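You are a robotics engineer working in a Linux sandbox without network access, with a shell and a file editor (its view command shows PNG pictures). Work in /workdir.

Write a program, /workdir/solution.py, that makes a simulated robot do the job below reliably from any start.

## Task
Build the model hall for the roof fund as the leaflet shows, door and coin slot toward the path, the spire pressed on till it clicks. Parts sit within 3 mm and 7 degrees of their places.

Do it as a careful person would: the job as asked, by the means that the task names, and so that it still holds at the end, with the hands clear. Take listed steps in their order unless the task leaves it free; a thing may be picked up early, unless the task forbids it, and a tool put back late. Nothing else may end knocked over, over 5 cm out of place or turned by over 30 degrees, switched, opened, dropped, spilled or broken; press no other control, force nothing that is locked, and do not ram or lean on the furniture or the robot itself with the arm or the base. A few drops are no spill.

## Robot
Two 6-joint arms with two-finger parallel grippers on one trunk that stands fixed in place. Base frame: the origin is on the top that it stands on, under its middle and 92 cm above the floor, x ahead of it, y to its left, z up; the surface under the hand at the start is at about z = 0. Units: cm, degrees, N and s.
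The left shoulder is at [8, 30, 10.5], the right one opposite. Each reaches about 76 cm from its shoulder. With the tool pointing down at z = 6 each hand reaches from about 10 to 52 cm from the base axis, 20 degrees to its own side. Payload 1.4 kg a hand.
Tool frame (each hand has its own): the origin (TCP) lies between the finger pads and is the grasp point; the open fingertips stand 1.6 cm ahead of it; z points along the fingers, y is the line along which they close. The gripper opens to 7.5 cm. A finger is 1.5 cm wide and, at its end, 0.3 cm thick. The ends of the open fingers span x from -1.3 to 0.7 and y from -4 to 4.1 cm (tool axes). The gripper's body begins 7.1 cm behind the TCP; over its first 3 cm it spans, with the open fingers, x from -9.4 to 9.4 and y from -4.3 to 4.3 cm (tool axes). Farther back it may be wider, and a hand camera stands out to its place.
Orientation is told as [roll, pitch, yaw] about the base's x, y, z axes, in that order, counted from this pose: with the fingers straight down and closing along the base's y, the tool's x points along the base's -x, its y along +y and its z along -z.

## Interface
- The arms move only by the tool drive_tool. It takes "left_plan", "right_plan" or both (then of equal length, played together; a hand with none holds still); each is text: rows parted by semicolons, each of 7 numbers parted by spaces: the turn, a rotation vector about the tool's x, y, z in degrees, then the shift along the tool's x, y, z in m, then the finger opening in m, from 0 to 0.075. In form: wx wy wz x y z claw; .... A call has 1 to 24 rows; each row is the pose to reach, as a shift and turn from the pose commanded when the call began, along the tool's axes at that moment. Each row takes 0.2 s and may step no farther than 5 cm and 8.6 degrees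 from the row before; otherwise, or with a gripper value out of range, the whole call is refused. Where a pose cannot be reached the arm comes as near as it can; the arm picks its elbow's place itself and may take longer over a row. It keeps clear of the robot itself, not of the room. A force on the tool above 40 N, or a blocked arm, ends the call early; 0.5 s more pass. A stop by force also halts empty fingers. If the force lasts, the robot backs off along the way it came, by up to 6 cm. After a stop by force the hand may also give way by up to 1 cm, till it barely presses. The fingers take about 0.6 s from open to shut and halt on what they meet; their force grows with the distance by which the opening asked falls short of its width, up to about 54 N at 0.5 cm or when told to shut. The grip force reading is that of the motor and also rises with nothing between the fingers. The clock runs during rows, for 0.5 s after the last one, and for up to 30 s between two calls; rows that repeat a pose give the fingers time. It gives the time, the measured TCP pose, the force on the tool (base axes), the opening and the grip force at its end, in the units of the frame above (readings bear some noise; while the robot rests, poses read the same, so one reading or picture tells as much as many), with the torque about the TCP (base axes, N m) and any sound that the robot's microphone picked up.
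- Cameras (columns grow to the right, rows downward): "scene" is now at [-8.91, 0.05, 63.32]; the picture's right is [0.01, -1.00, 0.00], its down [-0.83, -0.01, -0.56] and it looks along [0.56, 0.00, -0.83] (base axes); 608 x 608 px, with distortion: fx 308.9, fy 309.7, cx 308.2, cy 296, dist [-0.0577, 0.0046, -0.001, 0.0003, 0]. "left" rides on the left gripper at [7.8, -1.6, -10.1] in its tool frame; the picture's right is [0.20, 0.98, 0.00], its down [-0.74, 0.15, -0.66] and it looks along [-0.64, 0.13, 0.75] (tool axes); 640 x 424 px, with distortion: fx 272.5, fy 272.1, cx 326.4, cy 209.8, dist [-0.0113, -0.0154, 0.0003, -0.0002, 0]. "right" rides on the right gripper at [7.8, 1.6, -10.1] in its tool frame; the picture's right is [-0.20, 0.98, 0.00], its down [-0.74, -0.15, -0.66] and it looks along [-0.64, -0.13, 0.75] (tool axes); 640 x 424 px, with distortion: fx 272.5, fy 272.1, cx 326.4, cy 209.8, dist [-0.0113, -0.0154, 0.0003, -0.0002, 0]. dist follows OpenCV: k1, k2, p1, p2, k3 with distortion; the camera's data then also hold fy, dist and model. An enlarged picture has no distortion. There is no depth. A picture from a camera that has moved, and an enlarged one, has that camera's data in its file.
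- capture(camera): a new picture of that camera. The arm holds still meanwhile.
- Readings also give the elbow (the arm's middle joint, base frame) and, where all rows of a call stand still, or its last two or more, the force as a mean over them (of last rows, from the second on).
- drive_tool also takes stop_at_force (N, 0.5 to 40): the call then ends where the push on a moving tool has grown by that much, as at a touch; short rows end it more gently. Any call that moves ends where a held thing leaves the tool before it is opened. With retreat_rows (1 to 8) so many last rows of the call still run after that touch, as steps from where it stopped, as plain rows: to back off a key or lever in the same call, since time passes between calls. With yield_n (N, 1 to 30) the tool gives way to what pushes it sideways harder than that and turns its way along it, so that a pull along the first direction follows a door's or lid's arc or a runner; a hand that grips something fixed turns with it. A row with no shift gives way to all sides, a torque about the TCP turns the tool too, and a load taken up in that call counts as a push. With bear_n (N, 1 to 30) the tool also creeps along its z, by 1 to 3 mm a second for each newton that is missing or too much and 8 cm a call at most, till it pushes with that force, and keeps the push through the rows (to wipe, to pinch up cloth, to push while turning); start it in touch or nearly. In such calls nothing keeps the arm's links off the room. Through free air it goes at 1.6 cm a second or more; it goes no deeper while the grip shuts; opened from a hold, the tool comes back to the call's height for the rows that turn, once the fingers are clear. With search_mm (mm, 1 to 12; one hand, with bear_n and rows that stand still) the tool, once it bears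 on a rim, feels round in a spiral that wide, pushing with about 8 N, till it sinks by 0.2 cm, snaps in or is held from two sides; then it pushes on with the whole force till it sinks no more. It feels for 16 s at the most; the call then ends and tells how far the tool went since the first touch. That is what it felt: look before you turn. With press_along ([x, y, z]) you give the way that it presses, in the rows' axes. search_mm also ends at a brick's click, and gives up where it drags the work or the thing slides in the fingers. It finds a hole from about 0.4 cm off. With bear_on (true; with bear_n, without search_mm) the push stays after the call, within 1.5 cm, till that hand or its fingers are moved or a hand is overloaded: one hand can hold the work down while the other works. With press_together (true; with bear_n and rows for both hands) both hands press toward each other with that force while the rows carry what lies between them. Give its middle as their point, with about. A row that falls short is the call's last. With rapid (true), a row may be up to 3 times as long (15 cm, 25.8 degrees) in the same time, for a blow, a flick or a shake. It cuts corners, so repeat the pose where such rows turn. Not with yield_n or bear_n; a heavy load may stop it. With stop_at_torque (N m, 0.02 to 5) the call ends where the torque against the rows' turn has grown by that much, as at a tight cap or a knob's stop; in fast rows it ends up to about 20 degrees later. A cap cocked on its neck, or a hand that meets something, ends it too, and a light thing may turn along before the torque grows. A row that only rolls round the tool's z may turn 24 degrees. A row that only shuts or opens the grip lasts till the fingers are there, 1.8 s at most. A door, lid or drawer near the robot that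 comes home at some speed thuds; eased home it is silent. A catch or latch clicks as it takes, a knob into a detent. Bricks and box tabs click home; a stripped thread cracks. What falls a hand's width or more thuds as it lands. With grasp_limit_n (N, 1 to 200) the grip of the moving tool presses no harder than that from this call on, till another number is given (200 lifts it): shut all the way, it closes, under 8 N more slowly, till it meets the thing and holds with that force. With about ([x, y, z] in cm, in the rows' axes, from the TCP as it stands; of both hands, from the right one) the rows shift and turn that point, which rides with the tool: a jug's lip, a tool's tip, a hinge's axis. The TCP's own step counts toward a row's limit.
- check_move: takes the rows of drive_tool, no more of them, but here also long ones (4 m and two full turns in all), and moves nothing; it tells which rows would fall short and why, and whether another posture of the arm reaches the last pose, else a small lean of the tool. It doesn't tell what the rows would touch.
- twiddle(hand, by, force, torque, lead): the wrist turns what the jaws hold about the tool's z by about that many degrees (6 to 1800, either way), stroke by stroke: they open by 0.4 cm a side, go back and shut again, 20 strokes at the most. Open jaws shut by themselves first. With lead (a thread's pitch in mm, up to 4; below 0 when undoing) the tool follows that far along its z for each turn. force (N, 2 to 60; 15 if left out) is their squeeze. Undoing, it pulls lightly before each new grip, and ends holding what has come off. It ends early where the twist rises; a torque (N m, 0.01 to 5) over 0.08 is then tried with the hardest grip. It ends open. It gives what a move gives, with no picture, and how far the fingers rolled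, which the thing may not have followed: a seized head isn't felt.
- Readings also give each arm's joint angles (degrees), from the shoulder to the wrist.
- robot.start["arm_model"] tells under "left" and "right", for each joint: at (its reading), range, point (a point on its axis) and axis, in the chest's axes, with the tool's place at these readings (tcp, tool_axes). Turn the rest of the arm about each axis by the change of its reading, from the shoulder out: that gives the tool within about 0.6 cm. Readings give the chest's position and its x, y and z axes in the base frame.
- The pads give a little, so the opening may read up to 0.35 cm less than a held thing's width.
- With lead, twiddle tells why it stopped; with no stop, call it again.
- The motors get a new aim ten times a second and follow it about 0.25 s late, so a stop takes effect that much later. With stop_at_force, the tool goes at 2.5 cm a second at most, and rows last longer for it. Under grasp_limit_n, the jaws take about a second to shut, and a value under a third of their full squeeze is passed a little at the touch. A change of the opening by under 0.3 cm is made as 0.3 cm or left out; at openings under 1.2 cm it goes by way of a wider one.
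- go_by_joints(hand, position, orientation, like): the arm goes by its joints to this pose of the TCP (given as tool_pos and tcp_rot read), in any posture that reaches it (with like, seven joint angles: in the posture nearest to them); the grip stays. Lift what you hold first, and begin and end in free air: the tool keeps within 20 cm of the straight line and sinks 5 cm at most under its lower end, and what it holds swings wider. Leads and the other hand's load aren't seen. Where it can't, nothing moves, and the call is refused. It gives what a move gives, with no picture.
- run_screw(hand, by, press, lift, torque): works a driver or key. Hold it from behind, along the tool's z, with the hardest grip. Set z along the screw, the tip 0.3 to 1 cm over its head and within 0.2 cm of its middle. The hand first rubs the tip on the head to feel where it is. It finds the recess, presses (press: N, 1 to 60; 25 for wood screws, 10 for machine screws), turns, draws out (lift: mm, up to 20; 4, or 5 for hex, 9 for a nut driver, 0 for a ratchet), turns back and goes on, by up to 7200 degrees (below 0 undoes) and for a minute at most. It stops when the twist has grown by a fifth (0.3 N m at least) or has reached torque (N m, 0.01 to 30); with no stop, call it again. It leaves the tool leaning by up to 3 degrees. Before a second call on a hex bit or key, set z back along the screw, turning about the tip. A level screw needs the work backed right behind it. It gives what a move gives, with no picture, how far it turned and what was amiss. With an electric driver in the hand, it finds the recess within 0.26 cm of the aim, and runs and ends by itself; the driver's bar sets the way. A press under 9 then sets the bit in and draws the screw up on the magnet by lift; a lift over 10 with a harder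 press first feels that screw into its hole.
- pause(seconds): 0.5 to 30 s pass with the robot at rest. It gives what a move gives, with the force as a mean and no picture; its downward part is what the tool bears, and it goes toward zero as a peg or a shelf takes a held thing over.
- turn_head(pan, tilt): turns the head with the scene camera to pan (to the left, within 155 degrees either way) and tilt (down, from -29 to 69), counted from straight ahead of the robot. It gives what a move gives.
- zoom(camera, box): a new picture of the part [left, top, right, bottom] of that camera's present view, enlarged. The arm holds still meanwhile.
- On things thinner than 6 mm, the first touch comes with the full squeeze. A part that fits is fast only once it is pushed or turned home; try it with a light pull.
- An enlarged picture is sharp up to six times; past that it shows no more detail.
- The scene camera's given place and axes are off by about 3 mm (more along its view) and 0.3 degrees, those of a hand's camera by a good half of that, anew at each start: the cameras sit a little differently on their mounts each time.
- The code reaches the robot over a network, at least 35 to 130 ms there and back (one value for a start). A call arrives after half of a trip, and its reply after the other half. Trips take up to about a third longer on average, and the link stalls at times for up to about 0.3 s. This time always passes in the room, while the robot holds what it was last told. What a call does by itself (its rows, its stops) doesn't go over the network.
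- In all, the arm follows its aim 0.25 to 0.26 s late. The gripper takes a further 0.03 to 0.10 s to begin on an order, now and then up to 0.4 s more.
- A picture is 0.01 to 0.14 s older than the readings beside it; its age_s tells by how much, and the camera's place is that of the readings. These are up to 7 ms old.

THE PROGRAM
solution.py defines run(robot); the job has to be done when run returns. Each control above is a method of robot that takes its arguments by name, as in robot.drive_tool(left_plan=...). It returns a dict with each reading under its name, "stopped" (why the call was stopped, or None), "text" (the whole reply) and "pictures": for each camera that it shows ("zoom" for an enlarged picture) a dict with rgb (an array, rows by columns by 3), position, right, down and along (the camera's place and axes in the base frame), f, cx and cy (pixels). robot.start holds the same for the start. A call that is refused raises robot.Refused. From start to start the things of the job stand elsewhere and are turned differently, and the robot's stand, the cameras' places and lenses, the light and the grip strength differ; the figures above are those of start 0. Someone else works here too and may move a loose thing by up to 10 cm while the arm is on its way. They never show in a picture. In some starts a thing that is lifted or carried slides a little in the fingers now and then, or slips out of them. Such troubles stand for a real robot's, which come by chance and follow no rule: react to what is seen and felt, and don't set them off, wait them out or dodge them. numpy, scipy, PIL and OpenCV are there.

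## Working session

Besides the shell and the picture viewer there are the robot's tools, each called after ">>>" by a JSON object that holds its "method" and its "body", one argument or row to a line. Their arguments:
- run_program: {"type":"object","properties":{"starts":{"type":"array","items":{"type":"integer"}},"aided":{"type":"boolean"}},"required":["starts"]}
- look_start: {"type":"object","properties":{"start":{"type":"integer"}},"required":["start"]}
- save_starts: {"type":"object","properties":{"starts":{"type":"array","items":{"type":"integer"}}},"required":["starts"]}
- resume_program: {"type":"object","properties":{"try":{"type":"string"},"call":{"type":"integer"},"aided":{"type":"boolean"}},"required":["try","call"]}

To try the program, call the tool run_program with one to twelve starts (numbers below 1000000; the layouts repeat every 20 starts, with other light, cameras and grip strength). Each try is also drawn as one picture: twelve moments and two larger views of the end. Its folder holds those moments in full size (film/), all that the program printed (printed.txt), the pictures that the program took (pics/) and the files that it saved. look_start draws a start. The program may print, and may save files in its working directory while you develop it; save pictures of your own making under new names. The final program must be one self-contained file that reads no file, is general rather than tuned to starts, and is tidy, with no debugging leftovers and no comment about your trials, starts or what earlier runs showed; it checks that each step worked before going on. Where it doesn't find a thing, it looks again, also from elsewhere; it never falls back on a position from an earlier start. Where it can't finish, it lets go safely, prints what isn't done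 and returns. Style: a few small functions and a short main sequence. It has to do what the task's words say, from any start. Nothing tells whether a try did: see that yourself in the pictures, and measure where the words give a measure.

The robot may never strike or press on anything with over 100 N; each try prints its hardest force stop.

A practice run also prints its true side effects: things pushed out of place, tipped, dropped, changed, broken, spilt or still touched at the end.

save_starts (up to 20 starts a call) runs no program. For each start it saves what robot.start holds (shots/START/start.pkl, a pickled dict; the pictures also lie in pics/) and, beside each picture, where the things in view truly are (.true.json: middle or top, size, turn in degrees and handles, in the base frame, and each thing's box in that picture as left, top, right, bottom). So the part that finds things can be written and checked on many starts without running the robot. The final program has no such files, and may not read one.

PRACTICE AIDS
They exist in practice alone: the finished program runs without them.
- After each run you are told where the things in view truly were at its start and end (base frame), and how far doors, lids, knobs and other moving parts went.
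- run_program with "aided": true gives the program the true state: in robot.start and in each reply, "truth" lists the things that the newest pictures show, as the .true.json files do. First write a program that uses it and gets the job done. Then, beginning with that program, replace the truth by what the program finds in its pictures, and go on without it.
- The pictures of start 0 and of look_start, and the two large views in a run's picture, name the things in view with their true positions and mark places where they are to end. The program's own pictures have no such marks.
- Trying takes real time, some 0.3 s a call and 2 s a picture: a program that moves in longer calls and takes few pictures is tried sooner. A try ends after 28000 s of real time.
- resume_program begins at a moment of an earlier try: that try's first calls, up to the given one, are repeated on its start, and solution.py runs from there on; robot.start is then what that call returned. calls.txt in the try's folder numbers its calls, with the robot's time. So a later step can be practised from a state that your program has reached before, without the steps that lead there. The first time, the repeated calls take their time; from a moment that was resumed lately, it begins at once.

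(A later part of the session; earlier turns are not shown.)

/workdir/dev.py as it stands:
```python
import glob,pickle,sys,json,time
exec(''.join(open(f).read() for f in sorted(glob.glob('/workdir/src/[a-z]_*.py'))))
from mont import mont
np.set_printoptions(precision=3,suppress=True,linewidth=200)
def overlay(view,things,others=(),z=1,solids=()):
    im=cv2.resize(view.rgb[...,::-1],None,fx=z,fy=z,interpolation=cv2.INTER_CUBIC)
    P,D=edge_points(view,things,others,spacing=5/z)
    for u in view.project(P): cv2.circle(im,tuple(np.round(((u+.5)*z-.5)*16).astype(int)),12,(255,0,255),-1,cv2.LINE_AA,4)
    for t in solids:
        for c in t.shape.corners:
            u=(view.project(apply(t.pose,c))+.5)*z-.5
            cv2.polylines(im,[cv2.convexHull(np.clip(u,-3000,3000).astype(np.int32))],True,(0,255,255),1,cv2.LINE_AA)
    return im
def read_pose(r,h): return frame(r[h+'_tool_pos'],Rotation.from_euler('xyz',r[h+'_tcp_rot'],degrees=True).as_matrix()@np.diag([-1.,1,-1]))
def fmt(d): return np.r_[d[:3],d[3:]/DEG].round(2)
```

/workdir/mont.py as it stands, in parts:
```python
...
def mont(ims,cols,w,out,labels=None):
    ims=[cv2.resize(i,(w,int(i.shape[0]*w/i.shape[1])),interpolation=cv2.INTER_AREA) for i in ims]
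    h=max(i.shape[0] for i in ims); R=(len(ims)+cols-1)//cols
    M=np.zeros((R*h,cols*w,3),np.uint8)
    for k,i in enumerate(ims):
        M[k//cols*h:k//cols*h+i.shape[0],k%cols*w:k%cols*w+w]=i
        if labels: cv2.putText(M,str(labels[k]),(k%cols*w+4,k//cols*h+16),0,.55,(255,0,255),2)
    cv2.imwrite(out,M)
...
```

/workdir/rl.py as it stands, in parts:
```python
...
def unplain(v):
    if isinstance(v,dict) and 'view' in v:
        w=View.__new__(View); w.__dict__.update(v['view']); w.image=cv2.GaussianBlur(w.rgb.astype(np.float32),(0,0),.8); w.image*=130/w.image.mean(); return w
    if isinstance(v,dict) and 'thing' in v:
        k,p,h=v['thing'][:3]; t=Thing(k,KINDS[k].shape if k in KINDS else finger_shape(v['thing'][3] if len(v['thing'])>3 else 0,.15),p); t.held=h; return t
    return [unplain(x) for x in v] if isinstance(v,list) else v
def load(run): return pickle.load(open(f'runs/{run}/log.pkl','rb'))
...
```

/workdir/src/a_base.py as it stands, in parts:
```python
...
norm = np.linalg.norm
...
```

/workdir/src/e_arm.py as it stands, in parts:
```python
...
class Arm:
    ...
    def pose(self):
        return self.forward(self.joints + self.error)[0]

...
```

```bash
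cd /workdir; stat -c '%y' runs/012_start6/log.pkl; python3 rl.py 012_start11 16 60 | cut -c1-150 | tail -12; python3 rl.py 012_start2 16 130 | cut -c1-130 | grep -v "^[0-9]* look f=272"
```

```text
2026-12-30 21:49:59.411832760 +0000
30 drive l 18 q [ 12.8  21.2  95.5  70.2 126.  103.5] q-c [-0.01  0.12  0.1   0.08 -0.12  0.21] w 3.17 F [-1.9  0.3 -0.6] 
31 drive l 8 q [ 12.8  22.2  95.5  70.2 126.  103.5] q-c [-0.06 -1.12  0.2  -0.02 -0.02 -0.02] w 3.17 F [-3.7  1.   0.7] 
32 look f=272 found 0.93 err [-0.32  1.14 -1.62  1.2  -1.29  2.05]
33   refit chimney 0.78 [ 0.   -0.01  0.   -0.01 -0.    0.17]
34 grasp miss [-0.04  0.05  0.18 -0.32 -0.16  0.11]
35 drive l 4 q [ 12.7  22.2  95.5  70.6 125.9 103.4] q-c [-0.12 -1.08  0.22  0.4  -0.09 -0.11] w 1.54 F [-4.3  0.3 -0.2] 
36 drive l 10 q [ 12.8  21.5  92.1  74.9 125.9 103.4] q-c [ 0.08  0.36  0.38 -0.21 -0.01  0.01] w 1.54 F [-0.8  0.2 -2.1] 
37 look f=272 found 0.94 err [-0.38  1.08 -1.49  1.02 -1.35  1.96]
38   refit held chimney 0.78 [-0.05 -0.11  0.09  0.31 -0.75 -0.07]
39 drive l 5 q [ 12.8  -3.5  91.5  75.  126.1 103.5] q-c [ 0.02  0.24 -0.64  0.09  0.17  0.11] w 1.5 F [ 2.3 -1.2  3.1] 
40 drive l 21 q [ 54.4  32.5  18.2  81.  119.8  47. ] q-c [ -0.27 -19.35  -4.83   4.04   0.42   0.54] w 1.5 F [-3.8  5.4  8.8] stopped in row 20 (left
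41 trouble the arm was stopped on its way: stopped in row 20 (left hand): the arm was blocked (forearm on something outside); the commanded pose is no
16 step 8 4.2
17 PLAN 2.59 (['step', 'left'], 'lean 20')
18 drive l 4 q [-24.8 -25.3  83.5  61.5  89.9   0.5] q-c [ 0.13 -0.06  0.29 -0.68  0.08  0.06] w 7.49 F [-0.3  1.4 -0.5] 
19 drive l 18 q [27.2 24.3 84.7 49.6 98.1 25.1] q-c [-0.08 -0.86  1.16  0.63 -0.88 -0.62] w 6.02 F [-7.3  4.3 -1.9] 
21   refit step 0.94 [ 0.   -0.   -0.   -0.01 -0.02  0.22]
22 drive l 7 q [27.1 27.5 85.3 46.7 98.8 26.1] q-c [-0.01 -0.22  0.18  0.06 -0.6  -0.29] w 6.02 F [-4.   2.5 -1.6] 
24 look f=1079 found 0.87 err [ 0.09  1.44 -1.74  2.61 -0.68 -0.6 ]
25   refit step 0.85 [ 0.01  0.   -0.01  0.03 -0.11 -0.02]
26 drive l 6 q [27.3 27.9 87.4 44.  99.4 26.3] q-c [ 0.06 -0.29  0.18  0.1  -0.39 -0.23] w 6.02 F [-3.3  1.2 -1. ] 
28   refit step 0.71 [ 0.01  0.   -0.   -0.01  0.03  0.15]
29 grasp miss [ 0.15  0.03  0.36 -0.35  0.18 -0.22]
30 drive l 18 q [27.3 27.5 88.  43.7 99.4 26.5] q-c [-0.01  0.23  0.51  0.05 -0.26 -0.11] w 6.02 F [-2.6  1.7 -1.5] 
31 drive l 6 q [27.3 28.  88.1 43.6 99.3 26.5] q-c [-0.05 -1.31  0.28 -0.11 -0.1  -0.03] w 6.02 F [-4.4  2.7 -0.3] 
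33   refit step 0.75 [ 0.   -0.   -0.    0.    0.03 -0.13]
34 grasp miss [-0.13 -0.05  0.08 -0.09 -0.04  0.1 ]
35 drive l 4 q [27.3 28.  88.  43.6 99.4 26.5] q-c [ 0.01 -1.27  0.23 -0.09 -0.06 -0.  ] w 4.32 F [-3.6  3.2  1.6] 
36 drive l 7 q [27.3 27.9 86.6 45.6 99.4 26.5] q-c [ 0.02  0.47  0.47 -0.08  0.02  0.01] w 4.32 F [ 2.1 -0.8 -1.1] 
38   refit held step 0.82 [-0.14  0.    0.17 -0.05  0.31  0.01]
39 drive l 4 q [27.2 15.5 86.2 45.9 99.5 26.5] q-c [-0.1   0.93 -0.4   0.31  0.11 -0.01] w 4.32 F [ 4.4 -1.9  1.5] 
40 drive l 11 q [ 55.1  -1.9 111.6  48.9 105.7  53.2] q-c [-0.23 -0.66 -0.3  -0.85 -1.09 -0.76] w 4.32 F [1.5 0.  2.5] 
42   refit held step 0.81 [-0.14  0.01  0.17 -0.11  0.44  0.02]
43 drive l 9 q [ 55.7   4.  110.7  51.2 106.1  54.5] q-c [-0.02  0.02  0.43  0.18 -0.44  0.03] w 4.32 F [-2.   3.6 -2.2] 
45 look f=1080 found 0.92 err [-0.17  1.39 -0.32  1.44  0.15 -0.66]
46   refit held step 0.80 [-0.27 -0.03  0.41 -0.09 -1.16  0.06]
47 miss [ 0.05 -0.1  -0.   -1.33  0.31 -0.02] 0.776
48 miss [ 0.05 -0.1  -0.   -1.33  0.31 -0.02] 0.776
49 drive l 18 q [ 55.8   4.  110.7  50.9 106.   54.5] q-c [ 0.09  0.15  0.19 -0.03 -0.16 -0.09] w 4.32 F [-0.2  0.4 -0.4] 
50 miss [ 0.04  0.06 -0.   -1.06  0.37  0.13] 0.789
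51 drive l 18 q [ 55.8   4.1 110.6  51.2 106.1  54.6] q-c [ 0.03  0.16  0.16  0.16 -0.23 -0.03] w 4.32 F [-0.9  0.9 -1.8] 
52 miss [ 0.07 -0.01 -0.   -1.25  0.34  0.02] 0.793
53 drive l 18 q [ 55.8   4.  110.6  51.  106.3  54.7] q-c [-0.01  0.12  0.19 -0.01 -0.17  0.06] w 4.32 F [ 0.7 -1.  -1.8] 
55 look f=1070 found 0.92 err [-0.26  1.37 -0.31  1.39  0.13 -0.71]
56   refit held step 0.79 [-0.26 -0.04  0.4  -0.12 -1.1   0.05]
57 miss [-0.05  0.02 -0.   -1.17  0.49 -0.18] 0.844
58 drive l 15 q [ 55.7   6.2 110.7  50.9 106.2  54.6] q-c [-0.07 -1.66  0.27 -0.08 -0.11 -0.08] w 4.32 F [-3.5  6.4  1.4] 
60 look f=1080 found 0.67 err [-0.24  1.32 -0.44  1.46  0.17 -0.69]
61   refit held step 0.78 [ 0.03 -0.02 -0.15 -0.02  2.13  0.09]
62 entered [-0.56  0.01  0.14  1.47  3.07  0.13]
63 drive l 10 q [ 55.8   4.7 110.6  51.  106.2  54.7] q-c [0.03 1.53 0.09 0.07 0.05 0.07] w 4.32 F [ 2.1 -2.  -1.7] 
65 look f=1080 found 0.93 err [-0.22  1.45 -0.35  1.43  0.19 -0.71]
66   refit held step 0.74 [-0.08 -0.01  0.06 -0.14  0.92  0.02]
67 miss [ 0.14 -0.02 -0.01 -1.34 -1.63 -0.22] 0.558
68 miss [ 0.14 -0.02 -0.01 -1.34 -1.63 -0.22] 0.558
69 drive l 18 q [ 55.8   4.7 110.6  50.8 106.5  54.4] q-c [ 0.06  0.17  0.19  0.1  -0.18 -0.02] w 4.32 F [ 0.2  0.9 -1.3] 
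70 miss [ 0.04 -0.   -0.01 -1.44 -1.33  0.06] 0.569
71 drive l 18 q [ 55.8   4.8 110.5  50.8 106.5  54.5] q-c [ 0.01  0.17  0.14  0.13 -0.21  0.02] w 4.32 F [-1.2  1.  -0.4] 
72 miss [ 0.01  0.01 -0.01 -1.46 -1.28 -0.03] 0.59
74 look f=1081 found 0.93 err [-0.28  1.38 -0.31  1.38  0.13 -0.74]
75   refit held step 0.77 [-0.27 -0.04  0.4  -0.14 -1.    0.02]
76 miss [-0.4   0.07 -0.   -1.03  0.87 -0.02] 0.373
77 drive l 18 q [ 55.6   2.5 111.6  50.4 105.4  54.5] q-c [0.05 0.15 0.34 0.12 0.03 0.08] w 4.32 F [ 0.   0.3 -0.8] 
78 miss [-0.02 -0.04  0.   -0.13  0.15 -0.06] 1.003
79 drive l 18 q [ 55.6   2.5 111.6  50.4 105.3  54.5] q-c [ 0.    0.11  0.22  0.18 -0.08  0.13] w 4.32 F [ 0.1 -0.1 -0.5] 
80 miss [ 0.02 -0.03  0.   -0.07  0.05 -0.09] 1.01
81 miss [ 0.02 -0.03  0.   -0.07  0.05 -0.09] 1.01
83 look f=1061 found 0.94 err [-0.07  1.41 -0.29  1.42  0.19 -0.69]
84   refit held step 0.80 [-0.26 -0.03  0.4  -0.07 -1.17  0.06]
85 miss [ 0.12 -0.   -0.   -0.08  0.24  0.11] 0.984
86 miss [ 0.12 -0.   -0.   -0.08  0.24  0.11] 0.984
87 drive l 18 q [ 55.6   2.5 111.6  50.4 105.5  54.5] q-c [ 0.03  0.16  0.16  0.24 -0.18 -0.03] w 4.32 F [ 1.1 -1.6 -0.1] 
88 miss [ 0.06 -0.   -0.   -0.18  0.41  0.15] 1.006
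89 drive l 18 q [ 55.7   2.6 111.5  50.3 105.6  54.6] q-c [ 0.08  0.19  0.17  0.13 -0.14  0.01] w 4.32 F [-1.3  1.5  0. ] 
90 miss [ 0.02  0.06 -0.   -0.14  0.57  0.1 ] 1.013
91 drive l 18 q [ 55.8   2.5 111.5  50.3 105.8  54.9] q-c [ 0.11  0.12  0.19  0.1  -0.1   0.23] w 4.32 F [ 0.7  0.9 -1.4] 
93 look f=1049 found 0.93 err [-0.28  1.35 -0.25  1.39  0.14 -0.75]
94   refit held step 0.80 [-0.26 -0.03  0.4  -0.04 -1.18  0.07]
95 miss [-0.06  0.01 -0.   -0.12  0.68 -0.21] 1.05
96 drive l 16 q [ 55.8   5.5 111.5  50.3 105.7  54.8] q-c [ 0.   -1.27  0.21 -0.02 -0.13 -0.07] w 4.32 F [-2.6  4.1  1.3] 
98 look f=1081 found 0.92 err [-0.34  1.27 -0.36  1.42  0.16 -0.76]
99   refit held step 0.76 [ 0.06 -0.01 -0.21 -0.03  2.47  0.01]
100 entered [-0.82  0.02  0.16  0.74  3.52  0.25]
101 drive l 10 q [ 55.7   3.9 111.4  50.3 105.8  54.8] q-c [-0.06  1.41  0.13  0.06  0.13  0.  ] w 4.32 F [ 2.6 -2.8 -1.8] 
103 look f=1080 found 0.93 err [-0.22  1.43 -0.29  1.38  0.09 -0.73]
104   refit held step 0.71 [-0.05 -0.03 -0.01  0.01  1.33  0.06]
105 miss [ 0.42 -0.01 -0.01 -0.53 -2.19 -0.17] 0.628
106 drive l 18 q [ 56.1   2.  112.8  48.3 107.2  54.6] q-c [ 0.07  0.1   0.11  0.2  -0.28  0.07] w 4.32 F [ 0.1 -0.2  0.1] 
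107 miss [ 0.02  0.11 -0.01  0.06 -0.13  0.12] 1.137
108 drive l 18 q [ 56.1   2.  112.8  48.4 107.3  54.6] q-c [ 0.03  0.14  0.21  0.14 -0.24 -0.  ] w 4.32 F [-0.7  1.1 -1. ] 
109 miss [ 0.02  0.02 -0.01 -0.16 -0.07  0.13] 1.137
110 miss [ 0.02  0.02 -0.01 -0.16 -0.07  0.13] 1.137
112 look f=1012 found 0.94 err [-0.18  1.3  -0.22  1.38  0.12 -0.74]
113   refit held step 0.80 [-0.25 -0.02  0.38  0.   -1.03  0.05]
114 miss [-0.42  0.05  0.    0.22  2.59  0.15] 0.914
115 drive l 18 q [ 55.4   2.9 111.3  50.2 105.6  54.4] q-c [ 0.02  0.19  0.21 -0.12  0.15 -0.  ] w 4.32 F [-0.2 -1.5  0.1] 
116 miss [-0.19  0.03 -0.   -0.03  0.42 -0.04] 1.008
117 drive l 18 q [ 55.5   2.8 111.3  50.6 105.2  54.4] q-c [ 0.11  0.12  0.2   0.14 -0.09 -0.03] w 4.32 F [-0.1 -1.   0.1] 
118 miss [ 0.08 -0.01 -0.   -0.1  -0.09  0.17] 0.985
119 drive l 18 q [ 55.6   2.9 111.2  50.3 105.3  54.6] q-c [ 0.1   0.19  0.15 -0.09 -0.23  0.06] w 4.32 F [ 0.1 -0.6 -1.4] 
120 miss [ 0.03  0.15 -0.    0.14  0.08  0.07] 1.004
121 drive l 18 q [ 55.6   2.9 111.2  50.7 105.5  54.6] q-c [-0.02  0.12  0.2   0.16 -0.23  0.01] w 4.32 F [ 0.7 -1.5  0. ] 
123 look f=1059 found 0.93 err [-0.23  1.37 -0.27  1.4   0.15 -0.73]
124   refit held step 0.78 [-0.26 -0.03  0.38 -0.06 -1.05  0.  ]
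125 miss [ 0.01 -0.06 -0.   -0.35  0.1  -0.12] 0.986
126 drive l 16 q [ 55.6   5.6 111.3  50.7 105.4  54.6] q-c [ 0.01 -1.38  0.28 -0.04 -0.11 -0.  ] w 4.32 F [-1.1  3.2  1.6] 
128 look f=1081 found 0.92 err [-0.31  1.34 -0.4   1.41  0.17 -0.79]
129   refit held step 0.76 [ 0.05 -0.01 -0.19  0.04  2.38  0.03]
```

View /workdir/runs/012_start11/film.png

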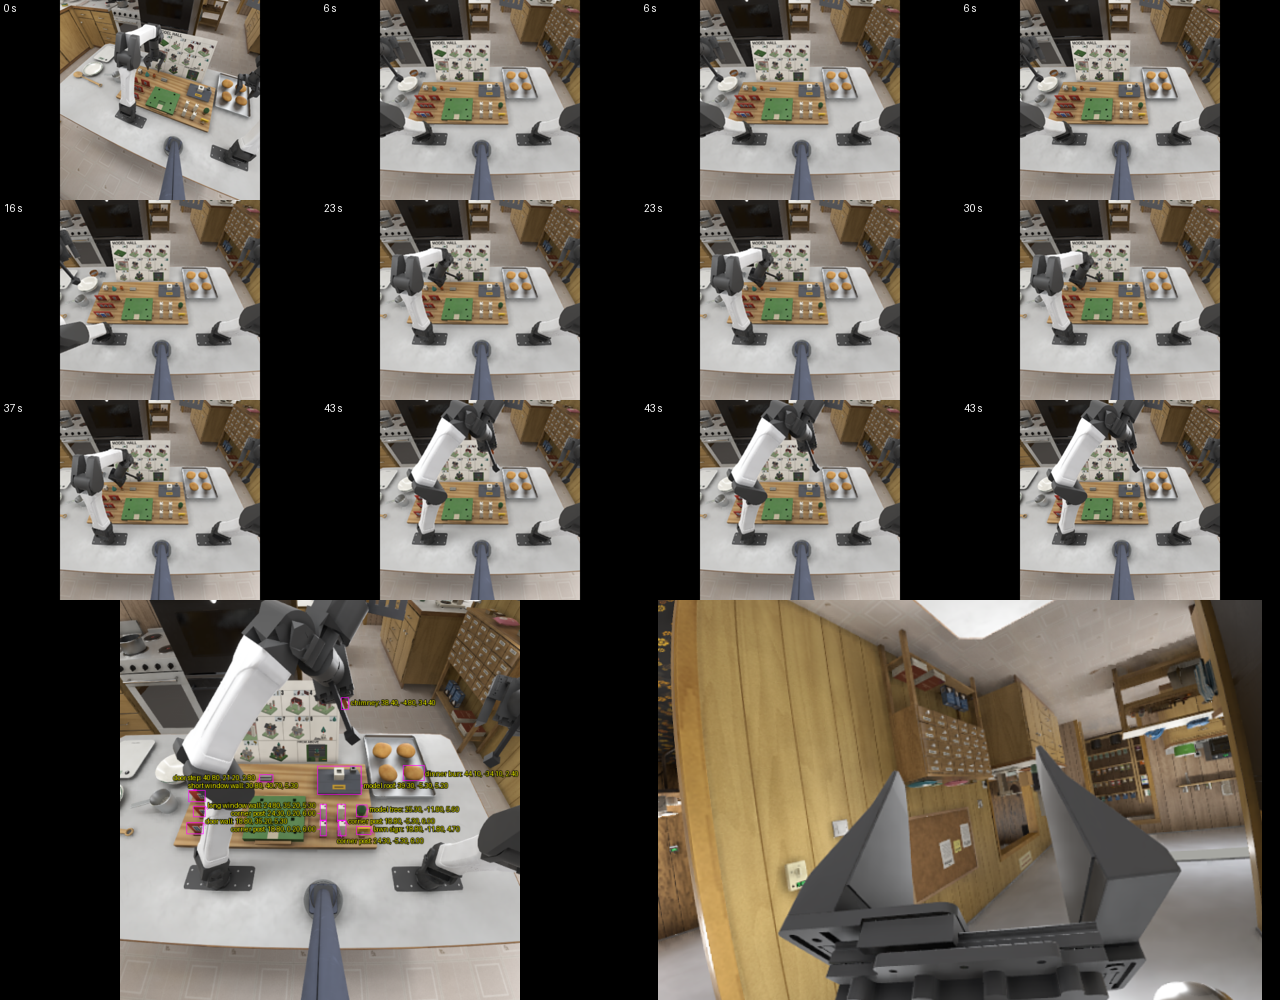

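```bash
cd /workdir && python3 -c "
from rl import *
L=load('012_start2'); ims=[]
for i in (24,45,60):
    e=unplain(L[i]); v,T=e[2],e[3]; p=[t for t in T if t.kind=='step'][0]; p.pose=L[i+1][2]
    ims+=[overlay(v,[t for t in T if t.kind!='hand'],T,1.5),v.rgb[...,::-1].copy()]
mont(ims,2,900,'pics/m.png',range(6))
import glob
for f in glob.glob('shots/*/pics/*.true.json'):
    for t in json.load(open(f))['things']:
        if 'leaflet' in t['name'] or 'board' in t['name']: print(f,t)
" | cut -c1-260 | head -8
```

```text
(no output)
```

View /workdir/pics/m.png

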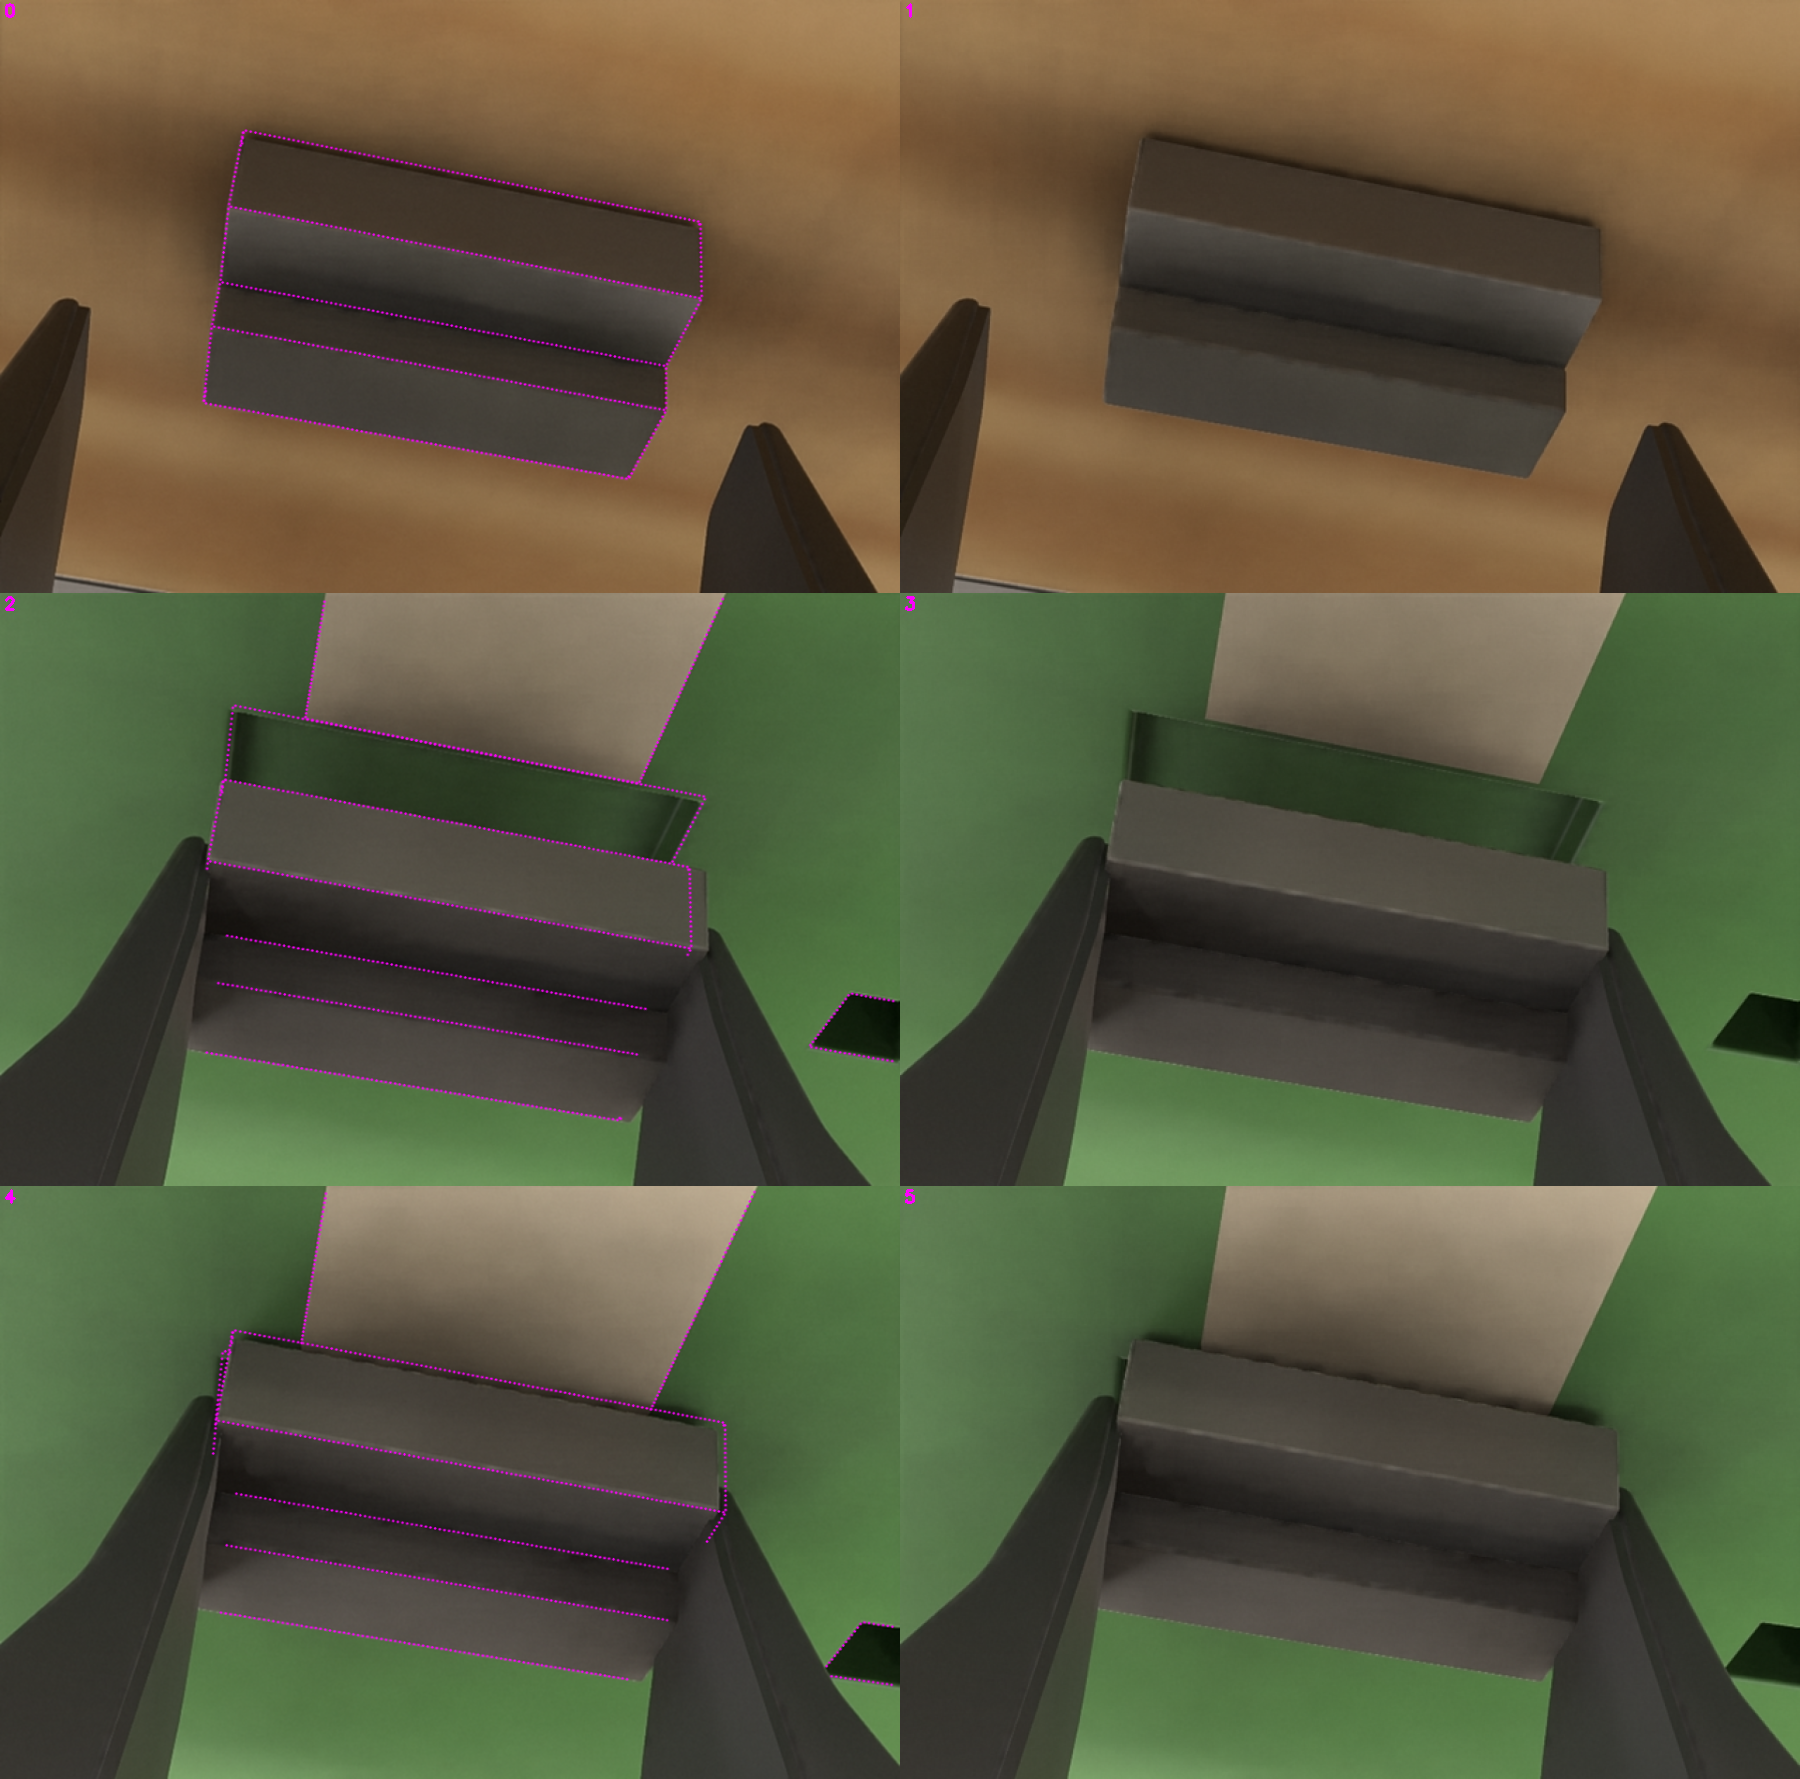

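```bash
cd /workdir && cat > sm.py <<'E'
from rl import *
def summary(run,full=False):
    L=load(run); print('==',run); zoom=False; first=True; n=0; row=''
    for i,e in enumerate(L):
        k=e[0]
        if k=='step': print('%d STEP %d t=%.0f'%(i,e[1],e[2]))
        elif k=='look': zoom=e[2]['view']['f']>300
        elif k=='drive':
            n+=len(e[2])==18
            if e[6]: print(i,'  STOP',e[6][:110])
        elif k=='grasp miss': gm=e[1]; first=True; n=0
        elif k=='refit' and e[1].startswith('held'):
            h=e
            if zoom and first: first=False; full and print(i,'  %s %.2f'%(e[1],e[3]),fmt(e[4]),'gm',fmt(gm)[:3])
        elif k=='entered' and (full or e[1][2]>-.3): print(i,'  entered',fmt(e[1]),'settles',n)
        elif k=='lowered' and full: print(i,'  lowered',fmt(e[1]))
        elif k.startswith('placed'): print(i,' ',k,'%.2f'%e[1],fmt(e[2]))
        elif k=='trouble': print(i,'  TROUBLE',e[1][:120])
        elif k=='pressed': print(i,'  pressed',[l for l in e[1].split('\n') if any(w in l for w in('ound','lick','force','stop','bear'))])
if __name__=='__main__':
    for r in sys.argv[2:]: summary(sys.argv[1]+'_start'+r.rstrip('f'),r.endswith('f'))
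E
python3 sm.py 012 0f 1f 9f 6f
```

```text
== 012_start0
16 STEP 0 t=4
46   held post 0.95 [-0.   -0.13  0.01 -0.01 -0.02 -0.35] gm [-0.07 -0.12  0.07]
62   entered [ 0.01 -0.03 -0.32 -1.29  0.71  0.05] settles 3
66   lowered [-0.04 -0.02  0.01 -0.41  0.33 -0.29]
73   placed post 0.97 [-0.03  0.02  0.04 -0.01  0.15  0.26]
98   held post 0.90 [-0.03 -0.14 -0.01 -0.88 -0.   -0.08] gm [0.02 0.02 0.03]
113   entered [ 0.   -0.03 -0.36 -0.7   1.33 -0.13] settles 2
117   lowered [-0.   -0.04  0.01 -0.22  0.71 -0.13]
124   placed post 0.97 [ 0.04 -0.    0.07 -0.05 -0.32  0.37]
125 STEP 1 t=122
152   held post 0.93 [ 0.   -0.07 -0.01 -0.25  0.22  0.08] gm [ 0.1   0.06 -0.02]
176   entered [ 0.01  0.   -0.73  1.29  1.91 -0.16] settles 4
180   lowered [ 0.02  0.    0.01  0.25  0.03 -0.06]
187   placed post 0.93 [ 0.02  0.08  0.06  0.47  0.   -0.12]
188 STEP 6 t=186
220   held long wall 0.92 [-0.27 -0.06  0.16  0.05  0.49 -0.14] gm [ 0.06 -0.   -0.07]
252   entered [-0.03  0.01 -0.85  2.65  2.4  -0.14] settles 6
256   lowered [-0.07  0.15  3.17  1.07  0.49 -0.03]
260   lowered [ 0.04  0.26  0.74 -1.78  0.18 -0.13]
264   lowered [ 0.1   0.06  0.23  1.63 -0.38  0.39]
268   lowered [ 0.08  0.06 -0.07 -1.03 -0.4   0.04]
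275   placed long wall 0.82 [ 0.19  0.13 -0.09 -1.34 -1.17 -0.55]
== 012_start1
16 STEP 2 t=4
41   held post 0.94 [-0.01  0.02  0.01 -0.08  0.19 -0.31] gm [-0.05  0.01  0.12]
65   entered [-0.03  0.02 -0.79 -1.3   2.46 -0.14] settles 5
69   lowered [ 0.02  0.02  0.01  0.33  0.2  -0.18]
76   placed post 0.96 [ 0.01 -0.01 -0.04 -0.27  0.16  0.37]
77 STEP 3 t=70
102   held post 0.94 [-0.03  0.01  0.01 -0.42  0.14 -0.21] gm [-0.04  0.09  0.02]
118   entered [-0.02  0.   -0.61 -1.68  1.43 -0.04] settles 3
122   lowered [ 0.02  0.02  0.05 -0.11  0.4  -0.27]
129   placed post 0.96 [-0.01 -0.01  0.   -0.68  0.25  0.39]
130 STEP 7 t=122
142   TROUBLE the door wall is not where it was
175   held door wall 0.91 [ 0.01  0.03  0.14 -0.01 -0.38  0.26] gm [0.05 0.05 0.12]
230   entered [-0.05  0.   -0.78  1.72  0.64 -0.27] settles 11
234   lowered [ 0.02 -0.05  3.23  1.53  0.5   0.09]
238   lowered [ 0.02  0.04  0.75  0.96  0.13 -0.06]
242   lowered [-0.12  0.01  0.15 -0.53  0.37 -0.1 ]
246   lowered [-0.13  0.    0.19 -0.74  0.37 -0.11]
253   placed door wall 0.82 [-0.1   0.11  0.22 -0.36  0.23 -0.31]
== 012_start9
16 STEP 1 t=4
46   held post 0.96 [-0.08  0.14  0.06  0.23  0.1   0.01] gm [ 0.01 -0.05 -0.1 ]
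72   entered [-0.    0.   -0.71  1.75  2.49  0.11] settles 6
76   lowered [ 0.02  0.03  0.04 -0.07 -0.06 -0.16]
83   placed post 0.94 [-0.01  0.04  0.05  0.36 -0.16 -0.41]
84 STEP 3 t=88
114   held post 0.96 [-0.04  0.15  0.02  0.77  0.49  0.41] gm [ 0.06 -0.02  0.11]
130   entered [-0.04 -0.01 -0.76  2.49  2.94 -0.13] settles 3
134   lowered [-0.02  0.01  0.04 -0.33 -0.58  0.57]
141   placed post 0.94 [-0.04 -0.05  0.06 -0.71 -0.53 -0.37]
142 STEP 4 t=145
170   held short wall 0.94 [ 0.16  0.11  0.27 -0.07 -0.09 -0.03] gm [-0.07  0.03  0.1 ]
178   entered [ 0.08  0.01 -0.85  2.17  2.6   0.01] settles 1
182   lowered [ 0.03  0.02  3.82  0.28 -0.35  0.15]
186   lowered [ 0.11 -0.02  1.7   0.04 -1.03 -0.05]
190   lowered [ 0.11 -0.06  0.37 -0.02 -0.63 -0.09]
194   lowered [ 0.08 -0.06  0.39 -0.11 -0.39 -0.05]
201   placed short wall 0.88 [-0.    0.02  0.18 -0.18 -0.98 -0.58]
== 012_start6
16 STEP 0 t=4
46   held post 0.91 [ 0.03 -0.1  -0.06 -0.67  0.04 -0.33] gm [-0.04  0.04  0.15]
71   entered [ 0.04 -0.05 -0.05 -0.24  0.12  0.07] settles 5
101   entered [-0.   -0.02 -0.33 -0.49 -0.23  0.03] settles 11
105   lowered [ 0.04 -0.   -0.01 -0.15  0.58 -0.34]
112   placed post 0.96 [ 0.03  0.01  0.05 -0.16  0.04  0.22]
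149   held post 0.89 [-0.22 -0.11  0.12 -0.33 -0.25 -0.12] gm [0.19 0.2  0.21]
165   entered [ 0.04 -0.03 -0.27 -0.92  1.08  0.12] settles 4
184   entered [ 0.14 -0.03  0.02  0.15 -0.04  0.06] settles 6
214   entered [-0.04  0.02 -0.05  0.03  0.14 -0.01] settles 12
224   entered [-0.03  0.01 -0.06 -0.01  0.17 -0.03] settles 12
234   entered [-0.01 -0.03 -0.48 -0.47  0.41 -0.06] settles 12
238   lowered [-0.22  0.06  0.08  0.26  1.36 -0.07]
242   lowered [-0.32  0.06  0.11  0.46  1.2   0.02]
249   placed post 0.90 [-0.14  0.03 -0.02  0.26  1.39  1.41]
250 STEP 2 t=245
275   held post 0.93 [ 0.01 -0.09 -0.03 -0.46  0.04 -0.32] gm [-0.08 -0.02 -0.05]
300   entered [-0.03  0.02 -0.61 -1.2   0.93 -0.11] settles 5
304   lowered [ 0.01  0.02  0.03 -0.08  0.04 -0.37]
311   placed post 0.94 [ 0.01 -0.03  0.02 -0.48  0.03  0.46]
312 STEP 5 t=304
341   held short wall 0.95 [-0.02  0.08  0.07  0.14 -0.17 -0.01] gm [-0.16  0.05  0.04]
371   entered [-0.04 -0.   -0.61  2.1   1.81 -0.  ] settles 4
375   lowered [-0.19  0.06  3.49  0.43  1.45  0.2 ]
379   lowered [-0.14  0.02  1.08 -0.02  0.23  0.05]
383   lowered [-0.13 -0.03  0.12 -0.18  0.31 -0.11]
387   lowered [-0.09 -0.03  0.12 -0.19  0.03 -0.11]
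394   placed short wall 0.85 [-0.   -0.02  0.19 -0.19 -0.56 -0.98]
```

```bash
cd /workdir && cat >> rl.py <<'E'
def sheet2(L,idx,cols=2,w=900):
    """overlay with the refits that follow each look"""
    ims=[]
    for i in idx:
        while L[i][0]!='look': i-=1
        e=unplain(L[i]); v,T=e[2],e[3]; j=i+1
        while L[j][0] in('refit','look') and not(L[j][0]=='look' and j>i+1):
            if L[j][0]=='refit':
                p=min([t for t in T if t.kind==L[j][1].replace('held ','')],key=lambda t:norm(t.pose[:3,3]-L[j][2][:3,3])); p.pose=L[j][2]
            j+=1
        ims.append(overlay(v,[t for t in T if t.kind!='hand'],T,w/640))
    mont(ims,cols,w,'pics/m.png',idx)
E
python3 rl.py 012_start9 142 202 | cut -c1-130 | grep -v drive; python3 -c "
from rl import *
L=load('012_start9'); sheet2(L,[151,170,177,193,200,162])"
```

```text
142 step 4 145.0
143 PLAN 2.22 (['short wall', 'left'], 'lean 16')
147 look f=272 found 0.96 err [-0.45  0.51 -1.88  2.08 -0.34 -3.44]
148   refit short wall 0.85 [ 0.02  0.02  0.    0.01 -0.17  0.08]
150 look f=272 found 0.96 err [-0.78  0.57 -1.99  2.12 -0.62 -3.36]
151 look f=621 found 0.96 err [-0.78  0.57 -1.99  2.12 -0.62 -3.36]
152   refit short wall 0.92 [ 0.01 -0.03  0.    0.01 -0.18  0.07]
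154 look f=272 found 0.94 err [-0.71  0.4  -1.82  2.11 -0.48 -3.19]
155   refit short wall 0.89 [-0.01  0.02  0.    0.01 -0.04  0.04]
156 grasp miss [-0.07  0.03  0.1  -0.18 -0.33  0.06]
159 look f=272 found 0.95 err [-0.82  0.53 -1.97  2.1  -0.43 -3.42]
160   refit held short wall 0.89 [ 0.05  0.1  -0.1  -0.04 -0.55  0.04]
163 look f=272 found 0.95 err [ 0.19  0.75 -2.02  2.16  0.94 -2.61]
164   refit held short wall 0.85 [ 0.18  0.08  0.08 -0.09  0.18  0.03]
166 look f=272 found 0.98 err [ 0.15  0.41 -1.61  1.89  0.79 -2.68]
167 look f=537 found 0.98 err [ 0.15  0.41 -1.61  1.89  0.79 -2.68]
168   refit post 0.92 [-0.01  0.01 -0.   -0.13 -0.06 -0.07]
169   refit post 0.93 [ 0.   -0.   -0.    0.03  0.03  0.03]
170   refit held short wall 0.94 [ 0.16  0.11  0.27 -0.07 -0.09 -0.03]
171 miss [-0.04  0.01 -0.01 -0.92 -1.2  -0.06] 0.679
173 look f=272 found 0.97 err [ 0.19  0.47 -1.75  1.98  0.75 -2.66]
174 look f=572 found 0.97 err [ 0.19  0.47 -1.75  1.98  0.75 -2.66]
175   refit post 0.92 [-0.   -0.01 -0.   -0.04 -0.02  0.13]
176   refit post 0.91 [-0.    0.   -0.    0.04  0.03  0.19]
177   refit held short wall 0.94 [ 0.15  0.1   0.26 -0.1  -0.44  0.09]
178 entered [ 0.08  0.01 -0.85  2.17  2.6   0.01]
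180 look f=272 found 0.94 err [ 0.11  0.9  -2.05  2.24  0.76 -2.82]
181   refit held short wall 0.84 [ 0.21  0.08  0.12 -0.19 -0.75 -0.03]
182 lowered [ 0.03  0.02  3.82  0.28 -0.35  0.15]
184 look f=272 found 0.92 err [ 0.04  0.8  -1.93  2.12  0.68 -2.91]
185   refit held short wall 0.75 [ 0.23  0.07  0.06 -0.22 -1.44  0.02]
186 lowered [ 0.11 -0.02  1.7   0.04 -1.03 -0.05]
188 look f=272 found 0.90 err [ 0.01  0.69 -1.9   2.12  0.68 -2.99]
189   refit held short wall 0.70 [ 0.23  0.03  0.01  0.06 -1.72  0.01]
190 lowered [ 0.11 -0.06  0.37 -0.02 -0.63 -0.09]
192 look f=272 found 0.89 err [ 0.03  0.67 -1.94  2.17  0.69 -2.91]
193   refit held short wall 0.66 [ 0.24  0.03  0.    0.07 -1.54  0.02]
194 lowered [ 0.08 -0.06  0.39 -0.11 -0.39 -0.05]
198 look f=272 found 0.90 err [ 0.17  0.59 -1.7   1.95  0.79 -2.78]
199 look f=614 found 0.90 err [ 0.17  0.59 -1.7   1.95  0.79 -2.78]
200   refit short wall 0.88 [-0.03  0.06 -0.24 -0.13 -0.48 -0.24]
201 placed short wall 0.877 [-0.    0.02  0.18 -0.18 -0.98 -0.58]
```

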